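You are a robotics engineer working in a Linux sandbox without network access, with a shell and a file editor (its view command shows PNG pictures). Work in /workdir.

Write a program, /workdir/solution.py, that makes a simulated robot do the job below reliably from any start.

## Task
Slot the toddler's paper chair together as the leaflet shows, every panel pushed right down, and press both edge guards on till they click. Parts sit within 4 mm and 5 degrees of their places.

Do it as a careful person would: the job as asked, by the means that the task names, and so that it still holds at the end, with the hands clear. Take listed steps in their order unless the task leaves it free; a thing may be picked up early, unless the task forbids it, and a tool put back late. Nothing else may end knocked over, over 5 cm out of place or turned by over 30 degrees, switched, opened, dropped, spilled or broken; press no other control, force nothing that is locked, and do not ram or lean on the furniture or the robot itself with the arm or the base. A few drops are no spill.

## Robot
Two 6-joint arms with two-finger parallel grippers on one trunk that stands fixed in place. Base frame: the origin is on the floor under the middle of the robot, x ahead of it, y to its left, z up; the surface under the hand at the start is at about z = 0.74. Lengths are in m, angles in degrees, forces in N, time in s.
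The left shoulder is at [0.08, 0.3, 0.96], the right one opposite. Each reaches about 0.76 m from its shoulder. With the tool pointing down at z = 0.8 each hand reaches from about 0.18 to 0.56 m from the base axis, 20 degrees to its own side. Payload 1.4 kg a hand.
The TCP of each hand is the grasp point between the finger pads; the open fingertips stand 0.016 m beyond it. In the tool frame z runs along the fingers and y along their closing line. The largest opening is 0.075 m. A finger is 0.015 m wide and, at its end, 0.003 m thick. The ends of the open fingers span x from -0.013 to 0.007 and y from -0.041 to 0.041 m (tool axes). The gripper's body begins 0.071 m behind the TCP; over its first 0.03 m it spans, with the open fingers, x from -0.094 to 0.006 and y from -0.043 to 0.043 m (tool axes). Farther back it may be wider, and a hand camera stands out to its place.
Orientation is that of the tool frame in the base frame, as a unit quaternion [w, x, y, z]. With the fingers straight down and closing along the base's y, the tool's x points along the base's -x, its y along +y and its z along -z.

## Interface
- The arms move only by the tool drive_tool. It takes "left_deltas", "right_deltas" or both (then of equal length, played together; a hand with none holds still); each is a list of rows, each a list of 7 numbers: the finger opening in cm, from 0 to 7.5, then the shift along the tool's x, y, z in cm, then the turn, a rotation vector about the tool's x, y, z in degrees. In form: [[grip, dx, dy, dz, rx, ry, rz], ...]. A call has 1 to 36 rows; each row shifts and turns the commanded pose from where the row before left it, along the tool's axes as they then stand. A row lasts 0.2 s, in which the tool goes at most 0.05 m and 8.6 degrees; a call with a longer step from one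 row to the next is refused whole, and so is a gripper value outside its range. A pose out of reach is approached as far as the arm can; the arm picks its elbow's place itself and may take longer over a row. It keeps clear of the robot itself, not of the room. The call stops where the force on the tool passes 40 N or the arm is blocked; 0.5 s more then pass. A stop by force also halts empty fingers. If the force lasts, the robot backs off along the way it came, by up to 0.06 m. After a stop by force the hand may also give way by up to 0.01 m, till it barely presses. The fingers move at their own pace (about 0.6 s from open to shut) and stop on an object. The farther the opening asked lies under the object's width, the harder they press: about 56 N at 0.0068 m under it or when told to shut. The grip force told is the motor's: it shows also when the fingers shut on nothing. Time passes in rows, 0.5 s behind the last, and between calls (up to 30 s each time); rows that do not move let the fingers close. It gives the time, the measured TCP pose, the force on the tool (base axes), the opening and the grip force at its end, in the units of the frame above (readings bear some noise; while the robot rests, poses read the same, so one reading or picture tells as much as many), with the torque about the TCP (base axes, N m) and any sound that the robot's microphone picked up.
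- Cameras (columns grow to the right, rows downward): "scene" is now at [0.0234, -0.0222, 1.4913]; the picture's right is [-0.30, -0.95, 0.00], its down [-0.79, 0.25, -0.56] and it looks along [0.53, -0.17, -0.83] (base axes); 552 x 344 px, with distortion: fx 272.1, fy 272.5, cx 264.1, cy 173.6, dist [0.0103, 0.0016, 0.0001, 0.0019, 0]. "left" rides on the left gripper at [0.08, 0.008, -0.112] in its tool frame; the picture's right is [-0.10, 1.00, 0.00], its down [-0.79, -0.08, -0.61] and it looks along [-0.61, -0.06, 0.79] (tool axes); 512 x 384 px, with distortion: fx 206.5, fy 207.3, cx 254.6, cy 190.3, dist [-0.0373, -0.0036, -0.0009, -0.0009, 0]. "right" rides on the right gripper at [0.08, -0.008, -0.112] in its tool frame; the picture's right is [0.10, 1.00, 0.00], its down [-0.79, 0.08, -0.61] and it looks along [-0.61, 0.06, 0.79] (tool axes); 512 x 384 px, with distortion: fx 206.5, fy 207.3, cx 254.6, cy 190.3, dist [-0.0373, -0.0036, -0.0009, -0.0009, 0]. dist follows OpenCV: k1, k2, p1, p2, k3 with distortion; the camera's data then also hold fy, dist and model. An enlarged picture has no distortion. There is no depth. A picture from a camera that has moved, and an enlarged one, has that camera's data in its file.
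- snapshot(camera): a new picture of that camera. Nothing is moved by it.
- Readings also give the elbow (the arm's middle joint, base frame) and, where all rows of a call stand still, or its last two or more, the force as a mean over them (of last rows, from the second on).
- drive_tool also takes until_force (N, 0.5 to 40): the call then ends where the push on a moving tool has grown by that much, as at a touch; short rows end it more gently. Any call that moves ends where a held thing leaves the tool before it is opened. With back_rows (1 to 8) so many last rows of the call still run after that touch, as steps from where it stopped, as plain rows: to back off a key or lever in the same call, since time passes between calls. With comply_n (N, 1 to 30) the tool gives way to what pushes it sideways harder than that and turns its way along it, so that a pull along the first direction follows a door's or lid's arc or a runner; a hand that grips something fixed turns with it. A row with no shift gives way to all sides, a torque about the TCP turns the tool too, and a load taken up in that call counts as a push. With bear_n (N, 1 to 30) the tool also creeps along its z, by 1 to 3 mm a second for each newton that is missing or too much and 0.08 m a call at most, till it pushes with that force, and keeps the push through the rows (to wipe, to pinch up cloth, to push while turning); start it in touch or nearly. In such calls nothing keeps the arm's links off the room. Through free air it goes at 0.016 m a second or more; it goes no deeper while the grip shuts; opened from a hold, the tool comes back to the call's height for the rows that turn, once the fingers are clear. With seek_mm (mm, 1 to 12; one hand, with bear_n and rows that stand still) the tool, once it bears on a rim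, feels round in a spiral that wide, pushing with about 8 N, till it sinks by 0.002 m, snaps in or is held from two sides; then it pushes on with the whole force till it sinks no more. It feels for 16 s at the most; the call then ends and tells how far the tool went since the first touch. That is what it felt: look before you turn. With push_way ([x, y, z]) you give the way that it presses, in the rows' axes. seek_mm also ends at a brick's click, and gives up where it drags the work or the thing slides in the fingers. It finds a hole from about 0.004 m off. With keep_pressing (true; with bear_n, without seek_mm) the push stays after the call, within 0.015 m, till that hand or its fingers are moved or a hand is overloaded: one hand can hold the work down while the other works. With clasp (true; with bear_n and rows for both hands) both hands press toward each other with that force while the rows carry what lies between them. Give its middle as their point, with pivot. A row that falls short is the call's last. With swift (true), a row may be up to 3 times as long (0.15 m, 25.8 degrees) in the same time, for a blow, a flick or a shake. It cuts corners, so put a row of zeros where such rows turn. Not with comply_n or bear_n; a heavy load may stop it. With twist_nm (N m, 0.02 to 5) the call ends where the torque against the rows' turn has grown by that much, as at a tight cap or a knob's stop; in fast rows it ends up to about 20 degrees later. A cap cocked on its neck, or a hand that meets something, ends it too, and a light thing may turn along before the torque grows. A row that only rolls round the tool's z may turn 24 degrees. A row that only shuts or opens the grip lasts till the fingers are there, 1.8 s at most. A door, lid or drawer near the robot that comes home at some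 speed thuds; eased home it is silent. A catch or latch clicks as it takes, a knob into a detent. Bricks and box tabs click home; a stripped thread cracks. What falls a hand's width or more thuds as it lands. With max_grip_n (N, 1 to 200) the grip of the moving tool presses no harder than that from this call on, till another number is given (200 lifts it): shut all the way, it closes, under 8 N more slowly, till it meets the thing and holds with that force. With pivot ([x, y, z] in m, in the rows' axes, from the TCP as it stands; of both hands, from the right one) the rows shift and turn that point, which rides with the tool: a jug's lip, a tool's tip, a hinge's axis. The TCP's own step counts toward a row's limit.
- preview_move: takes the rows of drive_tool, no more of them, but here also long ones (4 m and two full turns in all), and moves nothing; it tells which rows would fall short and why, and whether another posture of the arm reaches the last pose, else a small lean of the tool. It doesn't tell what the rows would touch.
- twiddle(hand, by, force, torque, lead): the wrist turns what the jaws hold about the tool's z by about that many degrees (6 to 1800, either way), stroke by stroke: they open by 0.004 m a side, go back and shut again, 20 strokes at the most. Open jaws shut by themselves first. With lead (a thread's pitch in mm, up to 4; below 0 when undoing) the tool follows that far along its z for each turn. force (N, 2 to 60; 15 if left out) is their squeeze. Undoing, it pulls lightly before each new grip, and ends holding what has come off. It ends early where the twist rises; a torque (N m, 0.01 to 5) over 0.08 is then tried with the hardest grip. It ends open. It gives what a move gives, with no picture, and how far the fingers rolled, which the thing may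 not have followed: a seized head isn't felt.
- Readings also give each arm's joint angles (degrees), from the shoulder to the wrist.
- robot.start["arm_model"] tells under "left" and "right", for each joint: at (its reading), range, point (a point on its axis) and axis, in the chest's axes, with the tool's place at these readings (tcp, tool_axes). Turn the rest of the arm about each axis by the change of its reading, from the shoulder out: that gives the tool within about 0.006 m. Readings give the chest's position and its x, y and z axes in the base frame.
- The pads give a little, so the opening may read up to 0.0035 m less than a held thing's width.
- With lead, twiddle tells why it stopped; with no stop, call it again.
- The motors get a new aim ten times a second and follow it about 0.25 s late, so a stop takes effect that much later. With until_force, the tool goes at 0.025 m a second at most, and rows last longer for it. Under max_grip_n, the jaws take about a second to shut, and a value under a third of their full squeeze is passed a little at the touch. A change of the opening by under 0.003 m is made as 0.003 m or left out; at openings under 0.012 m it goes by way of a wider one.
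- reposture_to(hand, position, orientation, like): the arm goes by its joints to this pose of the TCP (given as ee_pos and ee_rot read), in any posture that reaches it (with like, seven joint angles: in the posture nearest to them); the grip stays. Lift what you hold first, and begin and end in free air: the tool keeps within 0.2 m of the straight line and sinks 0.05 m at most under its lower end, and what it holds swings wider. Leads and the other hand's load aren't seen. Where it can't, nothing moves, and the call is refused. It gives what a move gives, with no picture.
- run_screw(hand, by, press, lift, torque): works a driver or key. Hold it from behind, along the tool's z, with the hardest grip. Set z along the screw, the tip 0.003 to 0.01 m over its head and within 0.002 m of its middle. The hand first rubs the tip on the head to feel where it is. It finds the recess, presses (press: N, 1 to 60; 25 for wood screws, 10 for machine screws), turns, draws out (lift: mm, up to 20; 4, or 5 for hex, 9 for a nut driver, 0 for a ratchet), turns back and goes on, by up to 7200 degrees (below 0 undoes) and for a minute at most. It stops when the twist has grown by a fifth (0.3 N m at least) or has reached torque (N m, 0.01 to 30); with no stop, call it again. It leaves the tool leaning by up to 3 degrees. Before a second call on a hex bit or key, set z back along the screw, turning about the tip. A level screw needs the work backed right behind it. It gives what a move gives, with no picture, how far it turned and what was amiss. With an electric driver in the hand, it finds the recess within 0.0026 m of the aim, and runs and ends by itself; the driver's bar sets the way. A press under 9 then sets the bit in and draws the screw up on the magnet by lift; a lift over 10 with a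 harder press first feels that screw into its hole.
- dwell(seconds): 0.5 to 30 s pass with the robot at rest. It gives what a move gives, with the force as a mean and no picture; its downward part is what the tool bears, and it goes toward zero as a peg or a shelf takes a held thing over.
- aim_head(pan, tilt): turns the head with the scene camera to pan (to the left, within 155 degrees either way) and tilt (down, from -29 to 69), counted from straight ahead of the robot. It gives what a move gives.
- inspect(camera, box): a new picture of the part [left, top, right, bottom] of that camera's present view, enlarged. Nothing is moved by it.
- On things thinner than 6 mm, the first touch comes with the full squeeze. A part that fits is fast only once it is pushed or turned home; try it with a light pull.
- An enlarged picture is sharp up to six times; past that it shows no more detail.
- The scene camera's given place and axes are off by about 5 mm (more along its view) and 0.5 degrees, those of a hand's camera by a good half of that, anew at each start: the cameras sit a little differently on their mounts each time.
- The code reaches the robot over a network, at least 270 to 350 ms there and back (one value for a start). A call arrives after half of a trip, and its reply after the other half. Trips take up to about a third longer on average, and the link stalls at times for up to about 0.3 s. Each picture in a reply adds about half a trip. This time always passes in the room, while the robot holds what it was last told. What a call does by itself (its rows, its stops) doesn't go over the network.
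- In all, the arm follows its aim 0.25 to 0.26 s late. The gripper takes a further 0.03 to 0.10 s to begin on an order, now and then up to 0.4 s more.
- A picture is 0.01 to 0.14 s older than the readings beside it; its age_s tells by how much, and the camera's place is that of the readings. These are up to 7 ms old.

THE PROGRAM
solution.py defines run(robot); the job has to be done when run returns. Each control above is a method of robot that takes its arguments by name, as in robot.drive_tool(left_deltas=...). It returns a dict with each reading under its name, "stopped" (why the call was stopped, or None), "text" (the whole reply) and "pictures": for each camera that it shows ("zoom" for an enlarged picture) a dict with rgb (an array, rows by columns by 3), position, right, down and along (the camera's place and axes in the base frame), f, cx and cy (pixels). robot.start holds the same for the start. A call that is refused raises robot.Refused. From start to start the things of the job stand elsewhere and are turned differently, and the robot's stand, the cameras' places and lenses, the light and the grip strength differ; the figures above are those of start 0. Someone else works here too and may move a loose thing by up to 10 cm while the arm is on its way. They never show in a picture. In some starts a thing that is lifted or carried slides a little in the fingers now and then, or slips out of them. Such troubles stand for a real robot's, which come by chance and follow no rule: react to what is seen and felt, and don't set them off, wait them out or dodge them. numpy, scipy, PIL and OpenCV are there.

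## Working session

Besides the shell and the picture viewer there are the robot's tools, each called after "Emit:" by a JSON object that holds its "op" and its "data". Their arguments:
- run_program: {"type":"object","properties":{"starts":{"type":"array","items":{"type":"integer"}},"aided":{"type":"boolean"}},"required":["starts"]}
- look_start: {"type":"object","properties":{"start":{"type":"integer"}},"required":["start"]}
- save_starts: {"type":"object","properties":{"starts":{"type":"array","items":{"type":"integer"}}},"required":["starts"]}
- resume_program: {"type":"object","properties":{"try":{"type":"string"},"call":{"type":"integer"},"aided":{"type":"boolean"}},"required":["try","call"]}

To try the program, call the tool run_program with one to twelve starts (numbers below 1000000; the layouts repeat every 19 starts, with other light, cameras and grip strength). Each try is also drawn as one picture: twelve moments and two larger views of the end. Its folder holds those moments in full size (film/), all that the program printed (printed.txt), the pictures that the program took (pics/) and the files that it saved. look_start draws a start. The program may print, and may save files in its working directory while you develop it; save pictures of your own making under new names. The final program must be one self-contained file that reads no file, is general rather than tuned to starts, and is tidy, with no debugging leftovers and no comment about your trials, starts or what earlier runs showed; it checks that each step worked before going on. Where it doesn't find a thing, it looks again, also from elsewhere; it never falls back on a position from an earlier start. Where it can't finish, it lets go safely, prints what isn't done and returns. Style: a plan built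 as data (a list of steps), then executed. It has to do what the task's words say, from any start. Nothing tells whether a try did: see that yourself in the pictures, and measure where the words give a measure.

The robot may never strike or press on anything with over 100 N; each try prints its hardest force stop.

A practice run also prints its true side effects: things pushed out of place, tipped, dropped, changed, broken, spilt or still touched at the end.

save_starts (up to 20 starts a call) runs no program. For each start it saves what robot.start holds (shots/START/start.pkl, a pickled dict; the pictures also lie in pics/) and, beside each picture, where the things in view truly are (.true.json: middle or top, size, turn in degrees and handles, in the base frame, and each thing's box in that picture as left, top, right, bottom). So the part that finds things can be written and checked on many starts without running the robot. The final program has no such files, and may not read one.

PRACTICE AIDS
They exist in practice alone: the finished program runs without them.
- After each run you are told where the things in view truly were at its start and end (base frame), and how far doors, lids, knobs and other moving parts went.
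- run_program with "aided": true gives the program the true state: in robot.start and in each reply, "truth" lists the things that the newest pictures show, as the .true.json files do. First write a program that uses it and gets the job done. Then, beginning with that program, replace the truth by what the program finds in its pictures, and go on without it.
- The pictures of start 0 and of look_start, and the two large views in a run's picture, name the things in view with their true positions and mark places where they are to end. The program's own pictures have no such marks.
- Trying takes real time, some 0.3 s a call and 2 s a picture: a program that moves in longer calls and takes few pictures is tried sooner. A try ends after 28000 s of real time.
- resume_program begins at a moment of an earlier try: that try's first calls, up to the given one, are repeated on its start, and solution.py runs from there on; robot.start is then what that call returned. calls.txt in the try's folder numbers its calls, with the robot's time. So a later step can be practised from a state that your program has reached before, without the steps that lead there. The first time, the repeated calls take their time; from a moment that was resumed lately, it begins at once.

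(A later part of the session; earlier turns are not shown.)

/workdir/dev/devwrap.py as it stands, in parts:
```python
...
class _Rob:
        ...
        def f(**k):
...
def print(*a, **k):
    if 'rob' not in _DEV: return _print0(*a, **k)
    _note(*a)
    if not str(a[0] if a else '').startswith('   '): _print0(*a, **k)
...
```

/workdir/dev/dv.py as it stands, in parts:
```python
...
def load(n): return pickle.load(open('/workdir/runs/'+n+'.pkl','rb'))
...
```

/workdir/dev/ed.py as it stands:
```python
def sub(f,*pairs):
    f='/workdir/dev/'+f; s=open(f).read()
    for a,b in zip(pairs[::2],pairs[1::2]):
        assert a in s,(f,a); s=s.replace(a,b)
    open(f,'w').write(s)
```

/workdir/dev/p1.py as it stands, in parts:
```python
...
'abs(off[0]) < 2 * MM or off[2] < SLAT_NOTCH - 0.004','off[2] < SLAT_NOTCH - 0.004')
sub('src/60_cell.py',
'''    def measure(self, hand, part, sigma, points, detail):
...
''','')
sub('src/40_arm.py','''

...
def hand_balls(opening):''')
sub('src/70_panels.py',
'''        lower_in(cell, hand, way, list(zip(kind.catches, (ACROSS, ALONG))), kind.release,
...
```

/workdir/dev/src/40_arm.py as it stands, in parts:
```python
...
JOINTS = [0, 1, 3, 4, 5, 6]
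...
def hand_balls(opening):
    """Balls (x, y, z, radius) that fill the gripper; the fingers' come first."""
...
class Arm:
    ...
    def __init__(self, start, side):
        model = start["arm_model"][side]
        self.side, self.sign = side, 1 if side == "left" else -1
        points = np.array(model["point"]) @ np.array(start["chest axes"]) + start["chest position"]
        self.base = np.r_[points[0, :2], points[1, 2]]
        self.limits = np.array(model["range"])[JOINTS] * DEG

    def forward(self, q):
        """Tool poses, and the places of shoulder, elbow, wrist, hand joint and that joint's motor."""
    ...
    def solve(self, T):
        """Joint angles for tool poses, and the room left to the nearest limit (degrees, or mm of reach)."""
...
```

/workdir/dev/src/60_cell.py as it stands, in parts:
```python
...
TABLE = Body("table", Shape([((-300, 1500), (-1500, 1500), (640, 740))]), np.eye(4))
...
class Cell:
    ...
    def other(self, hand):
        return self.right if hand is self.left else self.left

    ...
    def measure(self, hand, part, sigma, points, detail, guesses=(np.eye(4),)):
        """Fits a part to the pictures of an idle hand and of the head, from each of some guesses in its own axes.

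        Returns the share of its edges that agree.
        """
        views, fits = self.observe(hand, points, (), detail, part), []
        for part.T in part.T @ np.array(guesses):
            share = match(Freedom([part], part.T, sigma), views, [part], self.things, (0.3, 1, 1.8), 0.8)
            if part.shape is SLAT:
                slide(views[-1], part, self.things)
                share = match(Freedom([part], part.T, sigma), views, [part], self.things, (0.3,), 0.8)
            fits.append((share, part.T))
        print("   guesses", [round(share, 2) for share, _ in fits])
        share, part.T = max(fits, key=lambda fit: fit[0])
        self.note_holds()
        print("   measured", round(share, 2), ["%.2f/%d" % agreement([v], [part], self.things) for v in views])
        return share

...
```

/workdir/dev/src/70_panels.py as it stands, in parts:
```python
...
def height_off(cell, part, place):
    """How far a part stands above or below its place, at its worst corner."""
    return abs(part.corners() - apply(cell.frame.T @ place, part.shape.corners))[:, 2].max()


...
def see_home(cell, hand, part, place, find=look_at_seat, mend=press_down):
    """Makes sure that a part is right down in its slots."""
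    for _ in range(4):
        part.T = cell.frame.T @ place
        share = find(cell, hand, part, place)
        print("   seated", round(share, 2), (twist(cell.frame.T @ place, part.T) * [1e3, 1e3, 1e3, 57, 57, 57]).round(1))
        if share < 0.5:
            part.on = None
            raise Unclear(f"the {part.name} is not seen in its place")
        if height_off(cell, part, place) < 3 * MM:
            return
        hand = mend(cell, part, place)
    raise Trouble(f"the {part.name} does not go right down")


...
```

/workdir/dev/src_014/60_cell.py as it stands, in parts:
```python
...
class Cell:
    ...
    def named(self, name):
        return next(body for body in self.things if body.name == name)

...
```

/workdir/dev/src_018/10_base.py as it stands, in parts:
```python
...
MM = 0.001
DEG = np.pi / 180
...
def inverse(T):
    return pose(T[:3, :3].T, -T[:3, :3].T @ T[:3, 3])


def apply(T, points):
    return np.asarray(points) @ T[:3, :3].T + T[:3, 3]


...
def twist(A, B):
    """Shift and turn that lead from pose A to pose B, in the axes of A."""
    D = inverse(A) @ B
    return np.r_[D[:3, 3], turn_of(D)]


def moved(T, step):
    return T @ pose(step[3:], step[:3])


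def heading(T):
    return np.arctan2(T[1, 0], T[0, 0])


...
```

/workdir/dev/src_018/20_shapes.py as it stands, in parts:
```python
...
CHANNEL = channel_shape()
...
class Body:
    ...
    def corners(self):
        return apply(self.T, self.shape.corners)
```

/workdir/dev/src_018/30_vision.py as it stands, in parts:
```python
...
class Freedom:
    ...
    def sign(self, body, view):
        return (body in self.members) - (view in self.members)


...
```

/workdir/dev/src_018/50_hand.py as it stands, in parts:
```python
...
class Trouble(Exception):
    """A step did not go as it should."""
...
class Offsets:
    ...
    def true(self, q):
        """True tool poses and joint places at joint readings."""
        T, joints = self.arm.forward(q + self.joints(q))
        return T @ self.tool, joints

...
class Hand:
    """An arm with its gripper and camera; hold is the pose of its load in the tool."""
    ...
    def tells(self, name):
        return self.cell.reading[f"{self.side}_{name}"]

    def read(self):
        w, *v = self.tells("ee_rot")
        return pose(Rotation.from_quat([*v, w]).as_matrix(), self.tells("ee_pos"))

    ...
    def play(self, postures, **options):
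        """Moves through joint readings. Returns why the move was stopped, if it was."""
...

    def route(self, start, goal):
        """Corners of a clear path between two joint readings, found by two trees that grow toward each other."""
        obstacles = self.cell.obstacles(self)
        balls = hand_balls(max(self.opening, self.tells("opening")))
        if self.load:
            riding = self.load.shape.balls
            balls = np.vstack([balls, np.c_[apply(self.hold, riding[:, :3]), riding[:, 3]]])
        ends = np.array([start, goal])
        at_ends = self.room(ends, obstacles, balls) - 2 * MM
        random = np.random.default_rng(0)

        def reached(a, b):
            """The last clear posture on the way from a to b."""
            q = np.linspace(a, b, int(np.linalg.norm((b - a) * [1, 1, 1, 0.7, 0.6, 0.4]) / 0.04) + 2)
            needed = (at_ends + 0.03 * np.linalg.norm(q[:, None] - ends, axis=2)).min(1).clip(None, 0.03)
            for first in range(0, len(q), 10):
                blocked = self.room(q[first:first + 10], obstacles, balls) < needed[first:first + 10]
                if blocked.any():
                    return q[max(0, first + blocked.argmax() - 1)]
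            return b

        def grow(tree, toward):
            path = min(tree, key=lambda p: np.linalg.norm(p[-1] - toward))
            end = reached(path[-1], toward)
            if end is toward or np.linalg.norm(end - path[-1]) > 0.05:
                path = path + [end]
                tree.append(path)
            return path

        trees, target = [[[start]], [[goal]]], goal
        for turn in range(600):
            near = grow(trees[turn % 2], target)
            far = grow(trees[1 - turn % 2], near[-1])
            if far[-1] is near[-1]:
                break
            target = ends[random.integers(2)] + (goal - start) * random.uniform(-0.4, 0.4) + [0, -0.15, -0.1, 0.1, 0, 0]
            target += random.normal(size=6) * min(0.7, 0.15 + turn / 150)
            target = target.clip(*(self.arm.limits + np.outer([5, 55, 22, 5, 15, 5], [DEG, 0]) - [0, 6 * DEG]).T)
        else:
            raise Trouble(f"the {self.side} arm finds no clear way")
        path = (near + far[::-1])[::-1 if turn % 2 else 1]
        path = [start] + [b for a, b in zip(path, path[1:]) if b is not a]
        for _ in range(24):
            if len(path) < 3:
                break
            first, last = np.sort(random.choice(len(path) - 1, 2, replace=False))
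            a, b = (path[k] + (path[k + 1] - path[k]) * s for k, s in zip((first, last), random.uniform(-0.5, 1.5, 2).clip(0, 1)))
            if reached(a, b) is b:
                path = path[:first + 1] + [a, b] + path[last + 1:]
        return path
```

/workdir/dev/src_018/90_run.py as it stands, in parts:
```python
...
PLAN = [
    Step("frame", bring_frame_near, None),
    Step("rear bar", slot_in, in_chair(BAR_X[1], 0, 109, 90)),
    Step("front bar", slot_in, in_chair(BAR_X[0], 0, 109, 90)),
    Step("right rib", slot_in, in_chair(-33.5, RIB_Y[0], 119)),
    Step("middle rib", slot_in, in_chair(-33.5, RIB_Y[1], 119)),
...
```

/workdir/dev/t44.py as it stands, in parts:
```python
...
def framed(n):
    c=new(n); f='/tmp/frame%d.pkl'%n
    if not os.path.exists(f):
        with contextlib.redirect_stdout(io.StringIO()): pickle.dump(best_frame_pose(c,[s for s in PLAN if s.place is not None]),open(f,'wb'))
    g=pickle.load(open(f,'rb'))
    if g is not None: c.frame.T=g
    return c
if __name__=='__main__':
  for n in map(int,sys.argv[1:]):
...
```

```bash
cd /workdir/dev; cat > p2.py <<'E'
from ed import sub
sub('src/70_panels.py',
'''    """How far a part stands above or below its place, at its worst corner."""
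    return abs(part.corners() - apply(cell.frame.T @ place, part.shape.corners))[:, 2].max()''',
'''    """How far a part stands above or below its place, at its middle or halfway to an end."""
    points = part.shape.corners * [0.5, 0, 0]
    return abs(apply(part.T, points) - apply(cell.frame.T @ place, points))[:, 2].max()''',
'height_off(cell, part, place) < 3 * MM','height_off(cell, part, place) < 3.2 * MM')
sub('src/60_cell.py','[round(share, 2) for share, _ in fits]','np.round([share for share, _ in fits], 2)')
E
python3 p2.py
cat > drop.py <<'E'
"""rigid drops onto static boxes (dev only)"""
import numpy as np
from scipy.spatial.transform import Rotation as R
def field(bodies,lo,hi,v=.004):
    lo=np.array(lo); n=((np.array(hi)-lo)/v).astype(int); best=np.full(n,.009,'f4'); idx=np.full(n,-1,'i2'); B=[]
    for b in bodies:
        boxes=b.shape.boxes
        for a,c in boxes:
            cs=np.array([[x,y,z] for x in(a[0],c[0]) for y in(a[1],c[1]) for z in(a[2],c[2])])@b.T[:3,:3].T+b.T[:3,3]
            i0=np.clip(((cs.min(0)-.009-lo)/v).astype(int),0,n); i1=np.clip(((cs.max(0)+.009-lo)/v).astype(int)+1,0,n)
            if (i1<=i0).any(): continue
            g=np.stack(np.meshgrid(*[lo[k]+(np.arange(i0[k],i1[k])+.5)*v for k in range(3)],indexing='ij'),-1)
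            p=(g-b.T[:3,3])@b.T[:3,:3]; o=np.maximum(a-p,p-c); d=np.linalg.norm(o.clip(0),axis=-1)+o.max(-1).clip(None,0)
            s=tuple(slice(i0[k],i1[k]) for k in range(3)); m=d<best[s]; best[s][m]=d[m]; idx[s][m]=len(B)
            B.append((b.T[:3,:3],b.T[:3,:3]@((a+c)/2)+b.T[:3,3],(c-a)/2))
    return lo,v,idx,[np.array(x) for x in zip(*B)]
def points(shape,r=.003):
    h=shape.hull[1]-r; ax=[np.linspace(-a,a,max(1,int(2*a/.0055)+2)) if a>1e-4 else np.zeros(1) for a in h]
    P=np.array(np.meshgrid(*ax,indexing='ij')).reshape(3,-1).T
    on=(abs(abs(P)-h)<1e-6).sum(1); keep=on>=2
    if h[1]<1e-4: keep|=np.isin(P[:,2],ax[2][len(ax[2])//3::len(ax[2])//3])
    return P[keep]
def drop(F,shape,T,v0,w0,mu=.6,t=1.3,dt=2.5e-4,r=.003):
    lo,vx,idx,(BR,BC,BH)=F; P=points(shape).astype('f4'); N=len(T); x=T[:,:3,3].copy(); Q=T[:,:3,:3].copy(); v=v0.copy(); w=w0.copy()
    s=2*shape.hull[1]; I=(s@s-s*s)/12; n=np.array(idx.shape); flat=idx.ravel(); k=6e5
    for step in range(int(t/dt)):
        if step%4==0:
            W=P@Q.transpose(0,2,1).astype('f4')+(x-lo)[:,None].astype('f4'); c=np.clip((W*(1/vx)).astype('i4'),0,n-1); bi=flat[(c[...,0]*n[1]+c[...,1])*n[2]+c[...,2]]
            b,p=np.nonzero(bi>=0); j=bi[b,p]; Pp=P[p]; BRj=BR[j]; BCj=BC[j]; BHj=BH[j]
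        arm=np.einsum('nij,nj->ni',Q[b],Pp); loc=np.einsum('nji,nj->ni',BRj,arm+x[b]-BCj); o=abs(loc)-BHj; op=o.clip(0); d=np.sqrt((op*op).sum(1)); ins=d==0
        pen=r-d-o.max(1,initial=-9).clip(None,0); m=pen>0; f=np.zeros((N,3)); tq=np.zeros((N,3))
        if m.any():
            nl=np.where(ins[m,None],o[m]==o[m].max(1,keepdims=True),op[m]/(d[m,None]+1e-12))*np.sign(loc[m]); nn=np.einsum('nij,nj->ni',BRj[m],nl)
            bb=b[m]; a=arm[m]-nn*r; u=v[bb]+np.cross(w[bb],a); un=(u*nn).sum(1); ut=u-un[:,None]*nn; cnt=np.bincount(bb,minlength=N)[bb]
            fn=(k*pen[m]-700*un).clip(0)/cnt; sp=np.linalg.norm(ut,axis=1)+1e-9
            ff=nn*fn[:,None]-ut*(np.minimum(mu*fn,900*sp/cnt)/sp)[:,None]; tt=np.cross(a,ff)
            for q in range(3): f[:,q]=np.bincount(bb,ff[:,q],N); tq[:,q]=np.bincount(bb,tt[:,q],N)
        v+=(f-[0,0,9.81])*dt; wl=np.einsum('nji,nj->ni',Q,w); wl+=(np.einsum('nji,nj->ni',Q,tq)-np.cross(wl,I*wl))/I*dt; w=np.einsum('nij,nj->ni',Q,wl)
        x+=v*dt; Q=R.from_rotvec(w*dt).as_matrix()@Q
    out=np.tile(np.eye(4),(N,1,1)); out[:,:3,:3]=R.from_matrix(Q).as_matrix(); out[:,:3,3]=x
    return out,np.linalg.norm(v,axis=1)
E
cat > t46.py <<'E'
"""landing poses after slips on the way: t46.py tag layouts... -> /tmp/land_TAG_N.pkl"""
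from t44 import *
import drop
def upto(cell,k):
    ch=sorted([b for b in cell.things if b.shape is CHANNEL],key=lambda b:-b.T[1,3])
    for s in PLAN[1:k]:
        p=ch.pop(0) if s.part=='channel' else cell.named(s.part); p.T=cell.frame.T@s.place; p.on=cell.frame
class Stop(Exception): pass
def path_of(n,k):
    cell=framed(n); upto(cell,k); trace=[]; play=Hand.play; state={}
    def spy(h,postures,**o):
        if h.load:
            if 'part' not in state: state['part']=h.load; trace.append(h.load.T)
            trace.extend(h.offsets.true(np.atleast_2d(postures))[0]@h.hold)
            if len(trace)>16: raise Stop
        return play(h,postures,**o)
    Hand.play=spy
    try:
        with contextlib.redirect_stdout(io.StringIO()): PLAN[k].do(cell,PLAN[k].part,PLAN[k].place)
    except Stop: pass
    Hand.play=play
    return cell,state['part'],np.array(trace)
def kind(cell,part,T):
    p=apply(inverse(cell.frame.T),T[:3,3])*1e3; s=apply(inverse(cell.stand.T),T[:3,3])*1e3; low=(apply(T,part.shape.corners)[:,2].min()-.74)*1e3
    where='frame' if abs(p[1])<120 and abs(p[0])<150 else 'stand' if abs(s[1])<140 and abs(s[0])<155 else 'table'
    pitch=abs(np.arcsin(T[2,0]))/DEG; roll=abs(np.arctan2(T[2,1],T[2,2]))/DEG; r=min(roll,180-roll)
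    return '%s %s %s %s'%(where,'low' if low<32 else 'mid' if low<110 else 'high','pitched' if pitch>12 else 'level',('up' if roll<90 else 'down') if r<12 else 'flat' if r>78 else 'lean')
if __name__=='__main__':
  for n in map(int,sys.argv[2:]):
    out=[]; rng=np.random.default_rng(n)
    for k in (1+n%2,3+n%3,6+n%4,10+n%3):
        cell,part,tr=path_of(n,k); N=10
        u=np.r_[rng.uniform(2,4,2),rng.uniform(6,13,N-2)].clip(0,len(tr)-1.01); i=u.astype(int)
        T=np.array([moved(tr[a],twist(tr[a],tr[a+1])*(b-a)) for a,b in zip(i,u)])
        v=(tr[i+1,:3,3]-tr[i,:3,3])/.2*(u>4)[:,None]+rng.normal(size=(N,3))*.03
        w=np.array([Rotation.from_matrix(tr[a+1,:3,:3]@tr[a,:3,:3].T).as_rotvec()/.2 for a in i])+rng.normal(size=(N,3))*.5
        F=drop.field([b for b in [TABLE,*cell.things] if b is not part],[0,-.9,.72],[.95,.9,1.12]); t=time.time()
        E,sp=drop.drop(F,part.shape,T,v,w)
        out+=[(k,cell.things.index(part),a,b) for a,b in zip(T,E)]
        print(n,part.name,'top %.2f'%tr[:,2,3].max(),round(time.time()-t),dict(collections.Counter(kind(cell,part,e) for e in E)),flush=True)
    pickle.dump(out,open('/tmp/land_%s_%d.pkl'%(sys.argv[1],n),'wb'))
E
(timeout 400 python3 t46.py a 0 2 4 > /tmp/a.txt 2>&1 & timeout 400 python3 t46.py a 1 3 5 > /tmp/b.txt 2>&1; wait); cat /tmp/a.txt /tmp/b.txt | cut -c1-250
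```

```text
0 rear bar top 1.13 2 {'stand low level lean': 6, 'table low level lean': 1, 'stand mid level lean': 1, 'stand low pitched lean': 1, 'stand mid level flat': 1}
0 right rib top 1.16 1 {'stand low level flat': 7, 'stand mid level flat': 2, 'stand mid level lean': 1}
0 channel top 1.08 2 {'table low level up': 2, 'table low pitched lean': 3, 'table mid level flat': 1, 'table low level down': 1, 'table low level flat': 2, 'table mid level up': 1}
0 green slat top 1.08 1 {'stand low level lean': 2, 'stand low level flat': 4, 'table low level flat': 3, 'table low level lean': 1}
2 rear bar top 1.23 2 {'stand low level lean': 6, 'stand mid level flat': 4}
2 left rib top 1.12 1 {'stand low level flat': 3, 'stand low level lean': 2, 'table low level lean': 3, 'table low level flat': 2}
2 channel top 1.09 3 {'table low level up': 7, 'table low pitched lean': 1, 'table low level down': 2}
2 red slat top 1.28 1 {'table low level lean': 4, 'stand low level flat': 5, 'table low level flat': 1}
4 rear bar top 1.15 2 {'table low level lean': 4, 'stand low level lean': 2, 'table low pitched flat': 4}
4 middle rib top 1.19 1 {'stand low level flat': 5, 'table low level flat': 1, 'table low level lean': 4}
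4 channel top 1.05 2 {'table low level up': 2, 'table low pitched lean': 5, 'table mid level flat': 2, 'table mid level up': 1}
4 yellow slat top 1.21 1 {'stand low level flat': 5, 'table low level flat': 5}
1 front bar top 1.18 1 {'stand low level flat': 2, 'stand low level lean': 4, 'stand low pitched lean': 2, 'stand mid level flat': 1, 'stand low level up': 1}
1 middle rib top 1.27 1 {'stand low level lean': 1, 'stand low level flat': 2, 'table low level flat': 5, 'stand low pitched flat': 1, 'table low pitched down': 1}
1 channel top 1.10 3 {'table low level up': 10}
1 yellow slat top 1.01 2 {'stand low level flat': 4, 'stand low level lean': 2, 'table low level flat': 4}
3 front bar top 1.09 1 {'table low level lean': 2, 'stand low level flat': 4, 'stand low level lean': 3, 'stand low pitched lean': 1}
3 right rib top 1.10 1 {'stand low level flat': 7, 'stand low level lean': 2, 'stand low pitched lean': 1}
3 channel top 1.30 3 {'table low level up': 10}
3 green slat top 1.37 1 {'stand low level flat': 2, 'stand low level lean': 1, 'table low level flat': 7}
5 front bar top 1.23 1 {'stand low level flat': 3, 'stand low level lean': 5, 'table low level flat': 1, 'stand mid level flat': 1}
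5 left rib top 1.08 1 {'stand low level lean': 1, 'stand low level flat': 4, 'table low level flat': 1, 'table low pitched lean': 3, 'table low pitched flat': 1}
5 channel top 1.12 3 {'table low level up': 6, 'table low level flat': 4}
5 red slat top 1.15 2 {'table low level flat': 3, 'table low level lean': 2, 'stand low level flat': 5}
```

```bash
cd /workdir/dev; cat > p3.py <<'E'
from ed import sub
s=open('src/50_hand.py').read()
a=s.index('        path = (near + far[::-1])')
s=s[:a]+'''        path = (near + far[::-1])[::-1 if turn % 2 else 1]
        return self.shortened([start] + [b for a, b in zip(path, path[1:]) if b is not a], reached)

    def shortened(self, path, reached):
        """A path with stretches of it replaced by shorter and lower ones that are clear, too."""
        random = np.random.default_rng(0)

        def cost(corners):
            q = np.vstack([np.linspace(a, b, 8) for a, b in zip(corners, corners[1:])])
            steps = np.diff(np.c_[self.arm.forward(q)[0][:, :3, 3] * [1, 1, 2], 0.1 * q], axis=0)
            return np.linalg.norm(steps, axis=1).sum() + 0.01 * len(corners)

        for _ in range(0 if len(path) < 3 else 500 if self.load else 100):
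            marks = np.sort(random.uniform(-0.5, len(path) - 0.5, 2)).clip(0, len(path) - 1)
            a, b = np.array([np.interp(marks, range(len(path)), joint) for joint in np.transpose(path)]).T
            aside = random.normal(size=(random.integers(2), 6)) * random.uniform(0, 0.25) * np.linalg.norm(b - a)
            stretch = [a, *(a + (b - a) * random.uniform(0.2, 0.8) + aside).clip(*self.arm.span), b]
            trial = path[:int(np.ceil(marks[0]))] + stretch + path[int(marks[1]) + 1:]
            if cost(trial) < cost(path) and all(reached(a, b) is b for a, b in zip(stretch, stretch[1:])):
                path = trial
        return path


'''
open('src/50_hand.py','w').write(s)
sub('src/50_hand.py','''            target = target.clip(*(self.arm.limits + np.outer([5, 55, 22, 5, 15, 5], [DEG, 0]) - [0, 6 * DEG]).T)
''','''            target = target.clip(*self.arm.span)
''')
sub('src/40_arm.py','''[JOINTS] * DEG
''','''[JOINTS] * DEG
        self.span = self.limits.T + np.array([[5, 55, 22, 5, 15, 5], [-6] * 6]) * DEG  # for corners of a path
''')
E
python3 p3.py; tail -c 300 src/50_hand.py | cat -A | tail -4; head -3 src/60_cell.py
(timeout 400 python3 t46.py a 0 2 4 > /tmp/a.txt 2>&1 & timeout 400 python3 t46.py a 1 3 5 > /tmp/b.txt 2>&1; wait); cat /tmp/a.txt /tmp/b.txt | cut -c1-30 | paste - - - -
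```

```text
                path = trial$
        return path$
$
$
# ---------------------------------------------------------------- what stands where

TABLE_TOP = 0.74
0 rear bar top 1.09 1 {'stand 	0 right rib top 1.08 1 {'stand	0 channel top 0.97 3 {'table l	0 green slat top 1.03 2 {'stan
2 rear bar top 1.12 2 {'stand 	2 left rib top 1.10 1 {'stand 	2 channel top 0.99 2 {'table l	2 red slat top 1.11 1 {'table 
4 rear bar top 1.11 1 {'table 	4 middle rib top 1.12 1 {'stan	4 channel top 1.02 2 {'table l	4 yellow slat top 1.14 1 {'sta
1 front bar top 1.13 2 {'stand	1 middle rib top 1.17 1 {'stan	1 channel top 1.06 3 {'table l	1 yellow slat top 1.22 2 {'sta
3 front bar top 1.04 1 {'table	3 right rib top 1.06 1 {'stand	3 channel top 1.15 3 {'table l	3 green slat top 1.12 2 {'stan
5 front bar top 1.14 1 {'stand	5 left rib top 0.99 1 {'stand 	5 channel top 1.05 2 {'table l	5 red slat top 1.13 2 {'table 
```

```bash
cd /workdir/dev; cat > t47.py <<'E'
from t46 import *
route=Hand.route
def spy(h,a,b):
    t=time.time(); p=route(h,a,b)
    if h.load:
        for q in p:
            T=h.offsets.true(q)[0][0]@h.hold; sys.stderr.write('   %s %s yaw %d pitch %d roll %d\n'%((q/DEG).round(),T[:3,3].round(2),heading(T)/DEG,np.arcsin(T[2,0])/DEG,np.arctan2(T[2,1],T[2,2])/DEG))
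        sys.stderr.write('   t %.1f\n'%(time.time()-t))
    return p
Hand.route=spy
for a in sys.argv[1:]:
    n,k=map(int,a.split(':')); sys.stderr.write(a+'\n'); path_of(n,k)
E
python3 t47.py 1:4 1:11 1:2 3:9 0:3 2>&1
```

```text
1:4
   [10. 32. 86. 28. 94.  6.] [0.58 0.22 0.88] yaw -3 pitch 0 roll 0
   [15. 22. 60. 34. 83. 25.] [0.61 0.11 1.15] yaw 2 pitch 23 roll -28
   [16. 21. 58. 35. 82. 26.] [0.6  0.1  1.17] yaw 2 pitch 24 roll -29
   [17. 21. 58. 36. 82. 27.] [0.6  0.1  1.17] yaw 1 pitch 24 roll -30
   [18. 21. 57. 37. 83. 27.] [0.59 0.09 1.17] yaw 1 pitch 23 roll -29
   [24. 21. 54. 45. 87. 29.] [0.55 0.05 1.16] yaw -1 pitch 18 roll -27
   [ 46.  31.  46.  74. 111.  35.] [ 0.44 -0.01  1.05] yaw -5 pitch 0 roll -1
   [ 58.  44.  42.  77. 121.  60.] [ 0.39 -0.08  0.97] yaw 7 pitch 0 roll 0
   t 1.8
1:11
   [  1.  18. 107.  31.  89.  -2.] [0.55 0.29 0.88] yaw -3 pitch 0 roll 0
   [ 35. -12. 108.  70.  91.  26.] [0.33 0.13 0.98] yaw -10 pitch -12 roll -5
   [ 40. -14. 110.  66.  93.  20.] [0.32 0.11 0.98] yaw -21 pitch -7 roll -3
   [ 46. -11. 108.  59.  97.  14.] [0.34 0.06 1.  ] yaw -30 pitch 0 roll 0
   t 1.2
   [ 39.  11. 144. -60.  69.  88.] [0.34 0.06 1.  ] yaw -29 pitch 0 roll 0
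   [ 35.  -1. 134. -56.  78.  90.] [0.39 0.03 1.15] yaw -43 pitch 2 roll 16
   [ 32.  -5. 130. -52.  85.  92.] [ 0.42 -0.    1.21] yaw -51 pitch 0 roll 22
   [ 31.  -6. 128. -50.  90.  94.] [ 0.43 -0.02  1.22] yaw -57 pitch -3 roll 23
   [ 31.  -6. 128. -49.  90.  94.] [ 0.43 -0.03  1.22] yaw -58 pitch -3 roll 22
   [ 29.  -3. 128. -46.  96.  94.] [ 0.47 -0.04  1.19] yaw -66 pitch -5 roll 16
   [ 27.   1. 128. -41. 103.  95.] [ 0.51 -0.07  1.13] yaw -76 pitch -4 roll 6
   [ 29.   8. 125. -38. 112.  92.] [ 0.53 -0.06  1.08] yaw -82 pitch 0 roll 0
   t 2.5
1:2
   [18. 41. 61. 59. 95. 14.] [0.54 0.15 0.89] yaw -3 pitch 0 roll 0
   [ 17.  11.  55.  79.  86. -24.] [0.44 0.18 1.13] yaw -41 pitch 13 roll 10
   [ 20.  10.  55.  81.  84. -28.] [0.42 0.16 1.13] yaw -48 pitch 12 roll 10
   [ 36.  22.  52.  80.  83. -28.] [0.4  0.04 1.07] yaw -64 pitch 7 roll 6
   [ 55.  37.  47.  78.  81. -27.] [ 0.32 -0.09  0.98] yaw -83 pitch 0 roll 0
   t 2.1
3:9
   [ -8. -15. 139.  21.  86.  -6.] [ 0.38 -0.33  0.87] yaw 0 pitch 0 roll 0
   [-12. -17. 141.  23.  85.  -2.] [ 0.36 -0.35  0.87] yaw -7 pitch -1 roll 3
   [-22. -20. 140.  17.  88.  -2.] [ 0.38 -0.43  0.91] yaw -20 pitch 8 roll 0
   [-28. -22. 138.  12.  91.  -3.] [ 0.38 -0.48  0.95] yaw -26 pitch 16 roll -3
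   [-31. -24. 135.   8.  93.  -5.] [ 0.39 -0.51  0.99] yaw -28 pitch 24 roll -6
   [ 16.  -1.  87.  34.  82. -31.] [ 0.52 -0.15  1.14] yaw 48 pitch 21 roll -25
   [ 28.   6.  73.  45.  76. -38.] [ 0.48 -0.04  1.15] yaw 68 pitch 16 roll -24
   [ 33.  11.  65.  59.  69. -40.] [0.42 0.   1.12] yaw 78 pitch 11 roll -15
   [ 38.  30.  53.  68.  63. -47.] [0.41 0.06 1.03] yaw 90 pitch 3 roll -5
   [ 40.  40.  47.  71.  61. -51.] [0.4  0.09 0.98] yaw 96 pitch 1 roll -1
   [ 40.  42.  47.  71.  61. -52.] [0.41 0.09 0.97] yaw 96 pitch 0 roll 0
   t 2.2
0:3
   [ 25.   1. 130.   6. 105.  16.] [0.44 0.16 0.88] yaw -4 pitch 0 roll 0
   [ 41.   2.  78.  66. 109.  24.] [0.38 0.09 1.08] yaw -10 pitch -7 roll 1
   [ 45.   5.  73.  69. 110.  25.] [0.37 0.07 1.09] yaw -13 pitch -7 roll 2
   [ 48.   8.  72.  69. 111.  24.] [0.37 0.05 1.08] yaw -15 pitch -7 roll 3
   [ 68.  52.  32.  78. 131.  62.] [ 0.35 -0.15  0.97] yaw 0 pitch 0 roll 0
   t 2.5
```

```bash
cd /workdir/dev; cat > p4.py <<'E'
from ed import sub
s=open('src/50_hand.py').read()
a=s.index('    def route(self, start, goal):')
s=s[:a]+'''    def route(self, start, goal):
        """Corners of a short, low and clear path between two joint readings."""
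        obstacles = self.cell.obstacles(self)
        balls = hand_balls(max(self.opening, self.tells("opening")))
        if self.load:
            riding = self.load.shape.balls
            balls = np.vstack([balls, np.c_[apply(self.hold, riding[:, :3]), riding[:, 3]]])
        ends = np.array([start, goal])
        at_ends = self.room(ends, obstacles, balls) - 2 * MM

        def reached(a, b):
            """The last clear posture on the way from a to b."""
            q = np.linspace(a, b, int(np.linalg.norm((b - a) * [1, 1, 1, 0.7, 0.6, 0.4]) / 0.04) + 2)
            needed = (at_ends + 0.03 * np.linalg.norm(q[:, None] - ends, axis=2)).min(1).clip(None, 0.03)
            for first in range(0, len(q), 10):
                blocked = self.room(q[first:first + 10], obstacles, balls) < needed[first:first + 10]
                if blocked.any():
                    return q[max(0, first + blocked.argmax() - 1)]
            return b

        def clear(path):
            return all(reached(a, b) is b for a, b in zip(path, path[1:]))

        if clear([start, goal]):
            return [start, goal]
        path = next(filter(clear, arches(self.arm, start, goal)), None) or explore(self.arm, start, goal, reached)
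        return shortened(self.arm, path, clear)


def arches(arm, start, goal):
    """Paths that rise, cross over on a level, perhaps nearer to the robot, and come down; the lowest first."""
    for lift, nearer in sorted(itertools.product((0, 0.02, 0.04, 0.07, 0.11), (0, 0.04, 0.08, 0.12)), key=sum):
        tops = arm.forward([start, goal])[0]
        tops[:, 2, 3] = tops[:, 2, 3].max() + lift
        middle = arm.forward(arm.solve(tops)[0].mean(0))[0][0]
        middle[:3, 3] = tops[:, :3, 3].mean(0) - nearer * X
        corners, room = arm.solve(np.array([tops[0], middle, tops[1]]))
        if room.min() > 0:
            yield [start, *corners, goal]


def explore(arm, start, goal, reached):
    """A clear path, found by two trees that grow toward each other."""
    random = np.random.default_rng(0)

    def grow(tree, toward):
        path = min(tree, key=lambda p: np.linalg.norm(p[-1] - toward))
        end = reached(path[-1], toward)
        if end is toward or np.linalg.norm(end - path[-1]) > 0.05:
            path = path + [end]
            tree.append(path)
        return path

    trees = [[[start]], [[goal]]]
    for turn in range(600):
        target = start + (goal - start) * (random.integers(2) + random.uniform(-0.4, 0.4)) + [0, -0.15, -0.1, 0.1, 0, 0]
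        target += random.normal(size=6) * min(0.7, 0.15 + turn / 150)
        near = grow(trees[turn % 2], target.clip(*arm.span))
        far = grow(trees[1 - turn % 2], near[-1])
        if far[-1] is near[-1]:
            return (near + far[-2::-1])[::-1 if turn % 2 else 1]
    raise Trouble(f"the {arm.side} arm finds no clear way")


def shortened(arm, path, clear):
    """A path with stretches of it replaced by shorter and lower ones that are clear, too."""
    random = np.random.default_rng(0)

    def cost(corners):
        q = np.vstack([np.linspace(a, b, 8) for a, b in zip(corners, corners[1:])])
        steps = np.diff(np.c_[arm.forward(q)[0][:, :3, 3] * [1, 1, 2], 0.1 * q], axis=0)
        return np.linalg.norm(steps, axis=1).sum() + 0.01 * len(corners)

    for _ in range(150):
        marks = np.sort(random.uniform(-0.5, len(path) - 0.5, 2)).clip(0, len(path) - 1)
        a, b = np.array([np.interp(marks, range(len(path)), joint) for joint in np.transpose(path)]).T
        aside = random.normal(size=(random.integers(2), 6)) * random.uniform(0, 0.25) * np.linalg.norm(b - a)
        stretch = [a, *((a + b) / 2 + aside).clip(*arm.span), b]
        trial = path[:int(np.ceil(marks[0]))] + stretch + path[int(marks[1]) + 1:]
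        if cost(trial) < cost(path) and clear(stretch):
            path = trial
    return path


'''
open('src/50_hand.py','w').write(s)
E
python3 p4.py; 
(timeout 400 python3 t46.py a 0 2 4 > /tmp/a.txt 2>&1 & timeout 400 python3 t46.py a 1 3 5 > /tmp/b.txt 2>&1; wait); cat /tmp/a.txt /tmp/b.txt | cut -c1-26 | paste - - - -; python3 t47.py 1:11 1:2 3:9 2>&1
```

```text
0 rear bar top 1.19 1 {'st	0 right rib top 1.16 1 {'s	0 channel top 1.10 2 {'tab	0 green slat top 1.24 2 {'
2 rear bar top 1.18 2 {'st	2 left rib top 1.16 1 {'st	2 channel top 1.09 2 {'tab	2 red slat top 1.16 2 {'ta
4 rear bar top 1.17 1 {'ta	4 middle rib top 0.99 1 {'	4 channel top 1.06 2 {'tab	4 yellow slat top 1.07 2 {
1 front bar top 1.14 1 {'s	1 middle rib top 1.22 1 {'	1 channel top 1.12 2 {'tab	1 yellow slat top 1.17 2 {
3 front bar top 1.12 1 {'t	3 right rib top 1.19 1 {'s	3 channel top 1.07 3 {'tab	3 green slat top 1.15 1 {'
5 front bar top 1.11 1 {'s	5 left rib top 1.04 1 {'st	5 channel top 1.13 2 {'tab	5 red slat top 1.02 1 {'ta
1:11
   [  1.  18. 107.  31.  89.  -2.] [0.55 0.29 0.88] yaw -3 pitch 0 roll 0
   [ 32. -16. 108.  64.  95.  12.] [0.37 0.14 1.02] yaw -18 pitch 0 roll 0
   [ 35. -18. 108.  66.  96.  13.] [0.35 0.14 1.02] yaw -20 pitch 0 roll 0
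   [ 46. -11. 108.  59.  97.  14.] [0.34 0.06 1.  ] yaw -30 pitch 0 roll 0
   t 0.5
   [ 39.  11. 144. -60.  69.  88.] [0.34 0.06 1.  ] yaw -29 pitch 0 roll 0
   [ 35.  -4. 149. -50.  89.  82.] [ 0.39 -0.01  1.03] yaw -53 pitch 7 roll 0
   [ 32.  -7. 147. -46.  94.  84.] [ 0.41 -0.04  1.06] yaw -61 pitch 6 roll 1
   [ 30.  -8. 142. -43.  98.  87.] [ 0.44 -0.06  1.09] yaw -67 pitch 3 roll 3
   [ 30. -11. 131. -35. 104.  85.] [ 0.46 -0.07  1.17] yaw -73 pitch 3 roll 9
   [ 30.  -9. 130. -33. 107.  87.] [ 0.47 -0.07  1.16] yaw -76 pitch 2 roll 7
   [ 31.  -5. 127. -31. 112.  90.] [ 0.49 -0.07  1.14] yaw -81 pitch 0 roll 4
   [ 32.  -2. 124. -28. 118.  92.] [ 0.5  -0.07  1.13] yaw -86 pitch 0 roll 1
   [ 29.   8. 125. -37. 112.  92.] [ 0.53 -0.06  1.08] yaw -83 pitch 0 roll 0
   [ 29.   8. 125. -38. 112.  92.] [ 0.53 -0.06  1.08] yaw -82 pitch 0 roll 0
   t 2.6
1:2
   [18. 41. 61. 59. 95. 14.] [0.54 0.15 0.89] yaw -3 pitch 0 roll 0
   [21. 30. 51. 68. 95. -2.] [0.53 0.14 1.03] yaw -21 pitch 10 roll 5
   [ 24.  21.  44.  76.  95. -15.] [0.49 0.14 1.13] yaw -36 pitch 17 roll 13
   [ 24.  21.  43.  76.  95. -15.] [0.49 0.14 1.13] yaw -36 pitch 17 roll 13
   [ 29.  20.  43.  76.  93. -19.] [0.47 0.1  1.14] yaw -46 pitch 17 roll 15
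   [ 30.  20.  43.  76.  93. -19.] [0.46 0.09 1.14] yaw -47 pitch 17 roll 14
   [ 55.  37.  47.  78.  81. -27.] [ 0.32 -0.09  0.98] yaw -83 pitch 0 roll 0
   t 1.1
3:9
   [ -8. -15. 139.  21.  86.  -6.] [ 0.38 -0.33  0.87] yaw 0 pitch 0 roll 0
   [ -1. -12. 136.  27.  82. -11.] [ 0.37 -0.28  0.87] yaw 13 pitch -5 roll 1
   [ -1. -12. 134.  30.  79. -11.] [ 0.37 -0.27  0.88] yaw 14 pitch -4 roll 3
   [  7. -12.  99.  64.  49. -15.] [ 0.33 -0.14  1.07] yaw 39 pitch 6 roll 25
   [ 40.  33.  53.  72.  63. -45.] [0.38 0.06 1.  ] yaw 90 pitch 0 roll 2
   [ 40.  41.  47.  71.  61. -52.] [0.4  0.09 0.97] yaw 96 pitch 0 roll 0
   [ 40.  42.  47.  71.  61. -52.] [0.41 0.09 0.97] yaw 96 pitch 0 roll 0
   t 2.6
```

```bash
cd /workdir/dev; cat > t48.py <<'E'
from t46 import *
route=Hand.route
def spy(h,start,goal):
    if h.load:
        obstacles=h.cell.obstacles(h); balls=hand_balls(h.opening); riding=h.load.shape.balls
        balls=np.vstack([balls,np.c_[apply(h.hold,riding[:,:3]),riding[:,3]]]); ends=np.array([start,goal]); at=h.room(ends,obstacles,balls)-2*MM
        sys.stderr.write('at ends %s\n'%(at*1e3).round()); c=0
        for p in arches(h.arm,start,goal):
            q=np.vstack([np.linspace(a,b,8) for a,b in zip(p,p[1:])]); need=(at+.03*np.linalg.norm(q[:,None]-ends,axis=2)).min(1).clip(None,.03)
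            r=h.room(q,obstacles,balls); k=(r-need).argmin(); who=min(obstacles,key=lambda b:h.room(q[k:k+1],[b],balls)[0]); c+=1
            if c<7: sys.stderr.write('   mid %s worst at %.1f: %d need %d %s (free %d)\n'%(h.arm.forward(p[2])[0][0,:3,3].round(2),k/8,r[k]*1e3,need[k]*1e3,who.name,h.room(q[k:k+1],[],balls)[0]*1e3))
    return route(h,start,goal)
Hand.route=spy
for a in sys.argv[1:]:
    n,k=map(int,a.split(':')); sys.stderr.write(a+'\n'); path_of(n,k)
E
python3 t48.py 1:2 3:9 0:3 0:1 0:10 2>&1
```

```text
1:2
at ends [36. 33.]
3:9
at ends [28. 13.]
   mid [ 0.38 -0.14  0.99] worst at 1.9: -4 need 30 frame (free 40)
   mid [ 0.38 -0.14  1.01] worst at 1.9: -4 need 30 frame (free 40)
   mid [ 0.34 -0.14  0.99] worst at 1.9: 0 need 30 frame (free 40)
   mid [ 0.34 -0.14  1.01] worst at 1.9: 0 need 30 frame (free 40)
   mid [ 0.3  -0.14  0.99] worst at 2.8: 6 need 20 frame (free 40)
   mid [ 0.3  -0.14  1.01] worst at 1.8: 21 need 30 frame (free 40)
0:3
at ends [36. 33.]
   mid [0.37 0.01 0.99] worst at 1.8: -1 need 30 frame (free 40)
   mid [0.33 0.01 1.  ] worst at 1.8: 0 need 30 frame (free 40)
   mid [0.29 0.01 1.  ] worst at 1.6: 4 need 30 frame (free 40)
   mid [0.25 0.01 0.99] worst at 1.5: 18 need 30 frame (free 40)
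0:1
at ends [28. 33.]
   mid [0.39 0.03 1.02] worst at 1.5: -4 need 30 frame (free 40)
   mid [0.39 0.03 1.03] worst at 1.5: -4 need 30 frame (free 40)
   mid [0.35 0.03 1.01] worst at 1.2: -4 need 30 frame (free 40)
   mid [0.35 0.03 1.03] worst at 1.2: -4 need 30 frame (free 40)
   mid [0.31 0.03 1.01] worst at 1.2: -4 need 30 frame (free 40)
   mid [0.31 0.03 1.03] worst at 1.2: -4 need 30 frame (free 40)
0:10
at ends [36. 36.]
   mid [0.3  0.16 1.01] worst at 2.5: -1 need 30 frame (free 40)
   mid [0.3  0.16 1.03] worst at 2.5: -1 need 30 frame (free 40)
   mid [0.26 0.16 1.01] worst at 2.5: 1 need 30 frame (free 40)
   mid [0.3  0.16 1.05] worst at 2.5: -1 need 30 frame (free 40)
   mid [0.26 0.16 1.03] worst at 2.5: 1 need 30 frame (free 40)
   mid [0.3  0.16 1.08] worst at 2.5: -1 need 30 frame (free 40)
at ends [36. 14.]
   mid [ 0.4  -0.05  1.03] worst at 2.4: -2 need 28 hand (free 40)
   mid [ 0.4  -0.05  1.05] worst at 2.4: -2 need 29 hand (free 40)
   mid [ 0.36 -0.05  1.03] worst at 2.5: -3 need 24 hand (free 40)
   mid [ 0.4  -0.05  1.07] worst at 2.4: -1 need 30 hand (free 40)
   mid [ 0.36 -0.05  1.05] worst at 2.5: 0 need 26 hand (free 40)
   mid [ 0.4  -0.05  1.1 ] worst at 2.5: -4 need 30 hand (free 40)
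```

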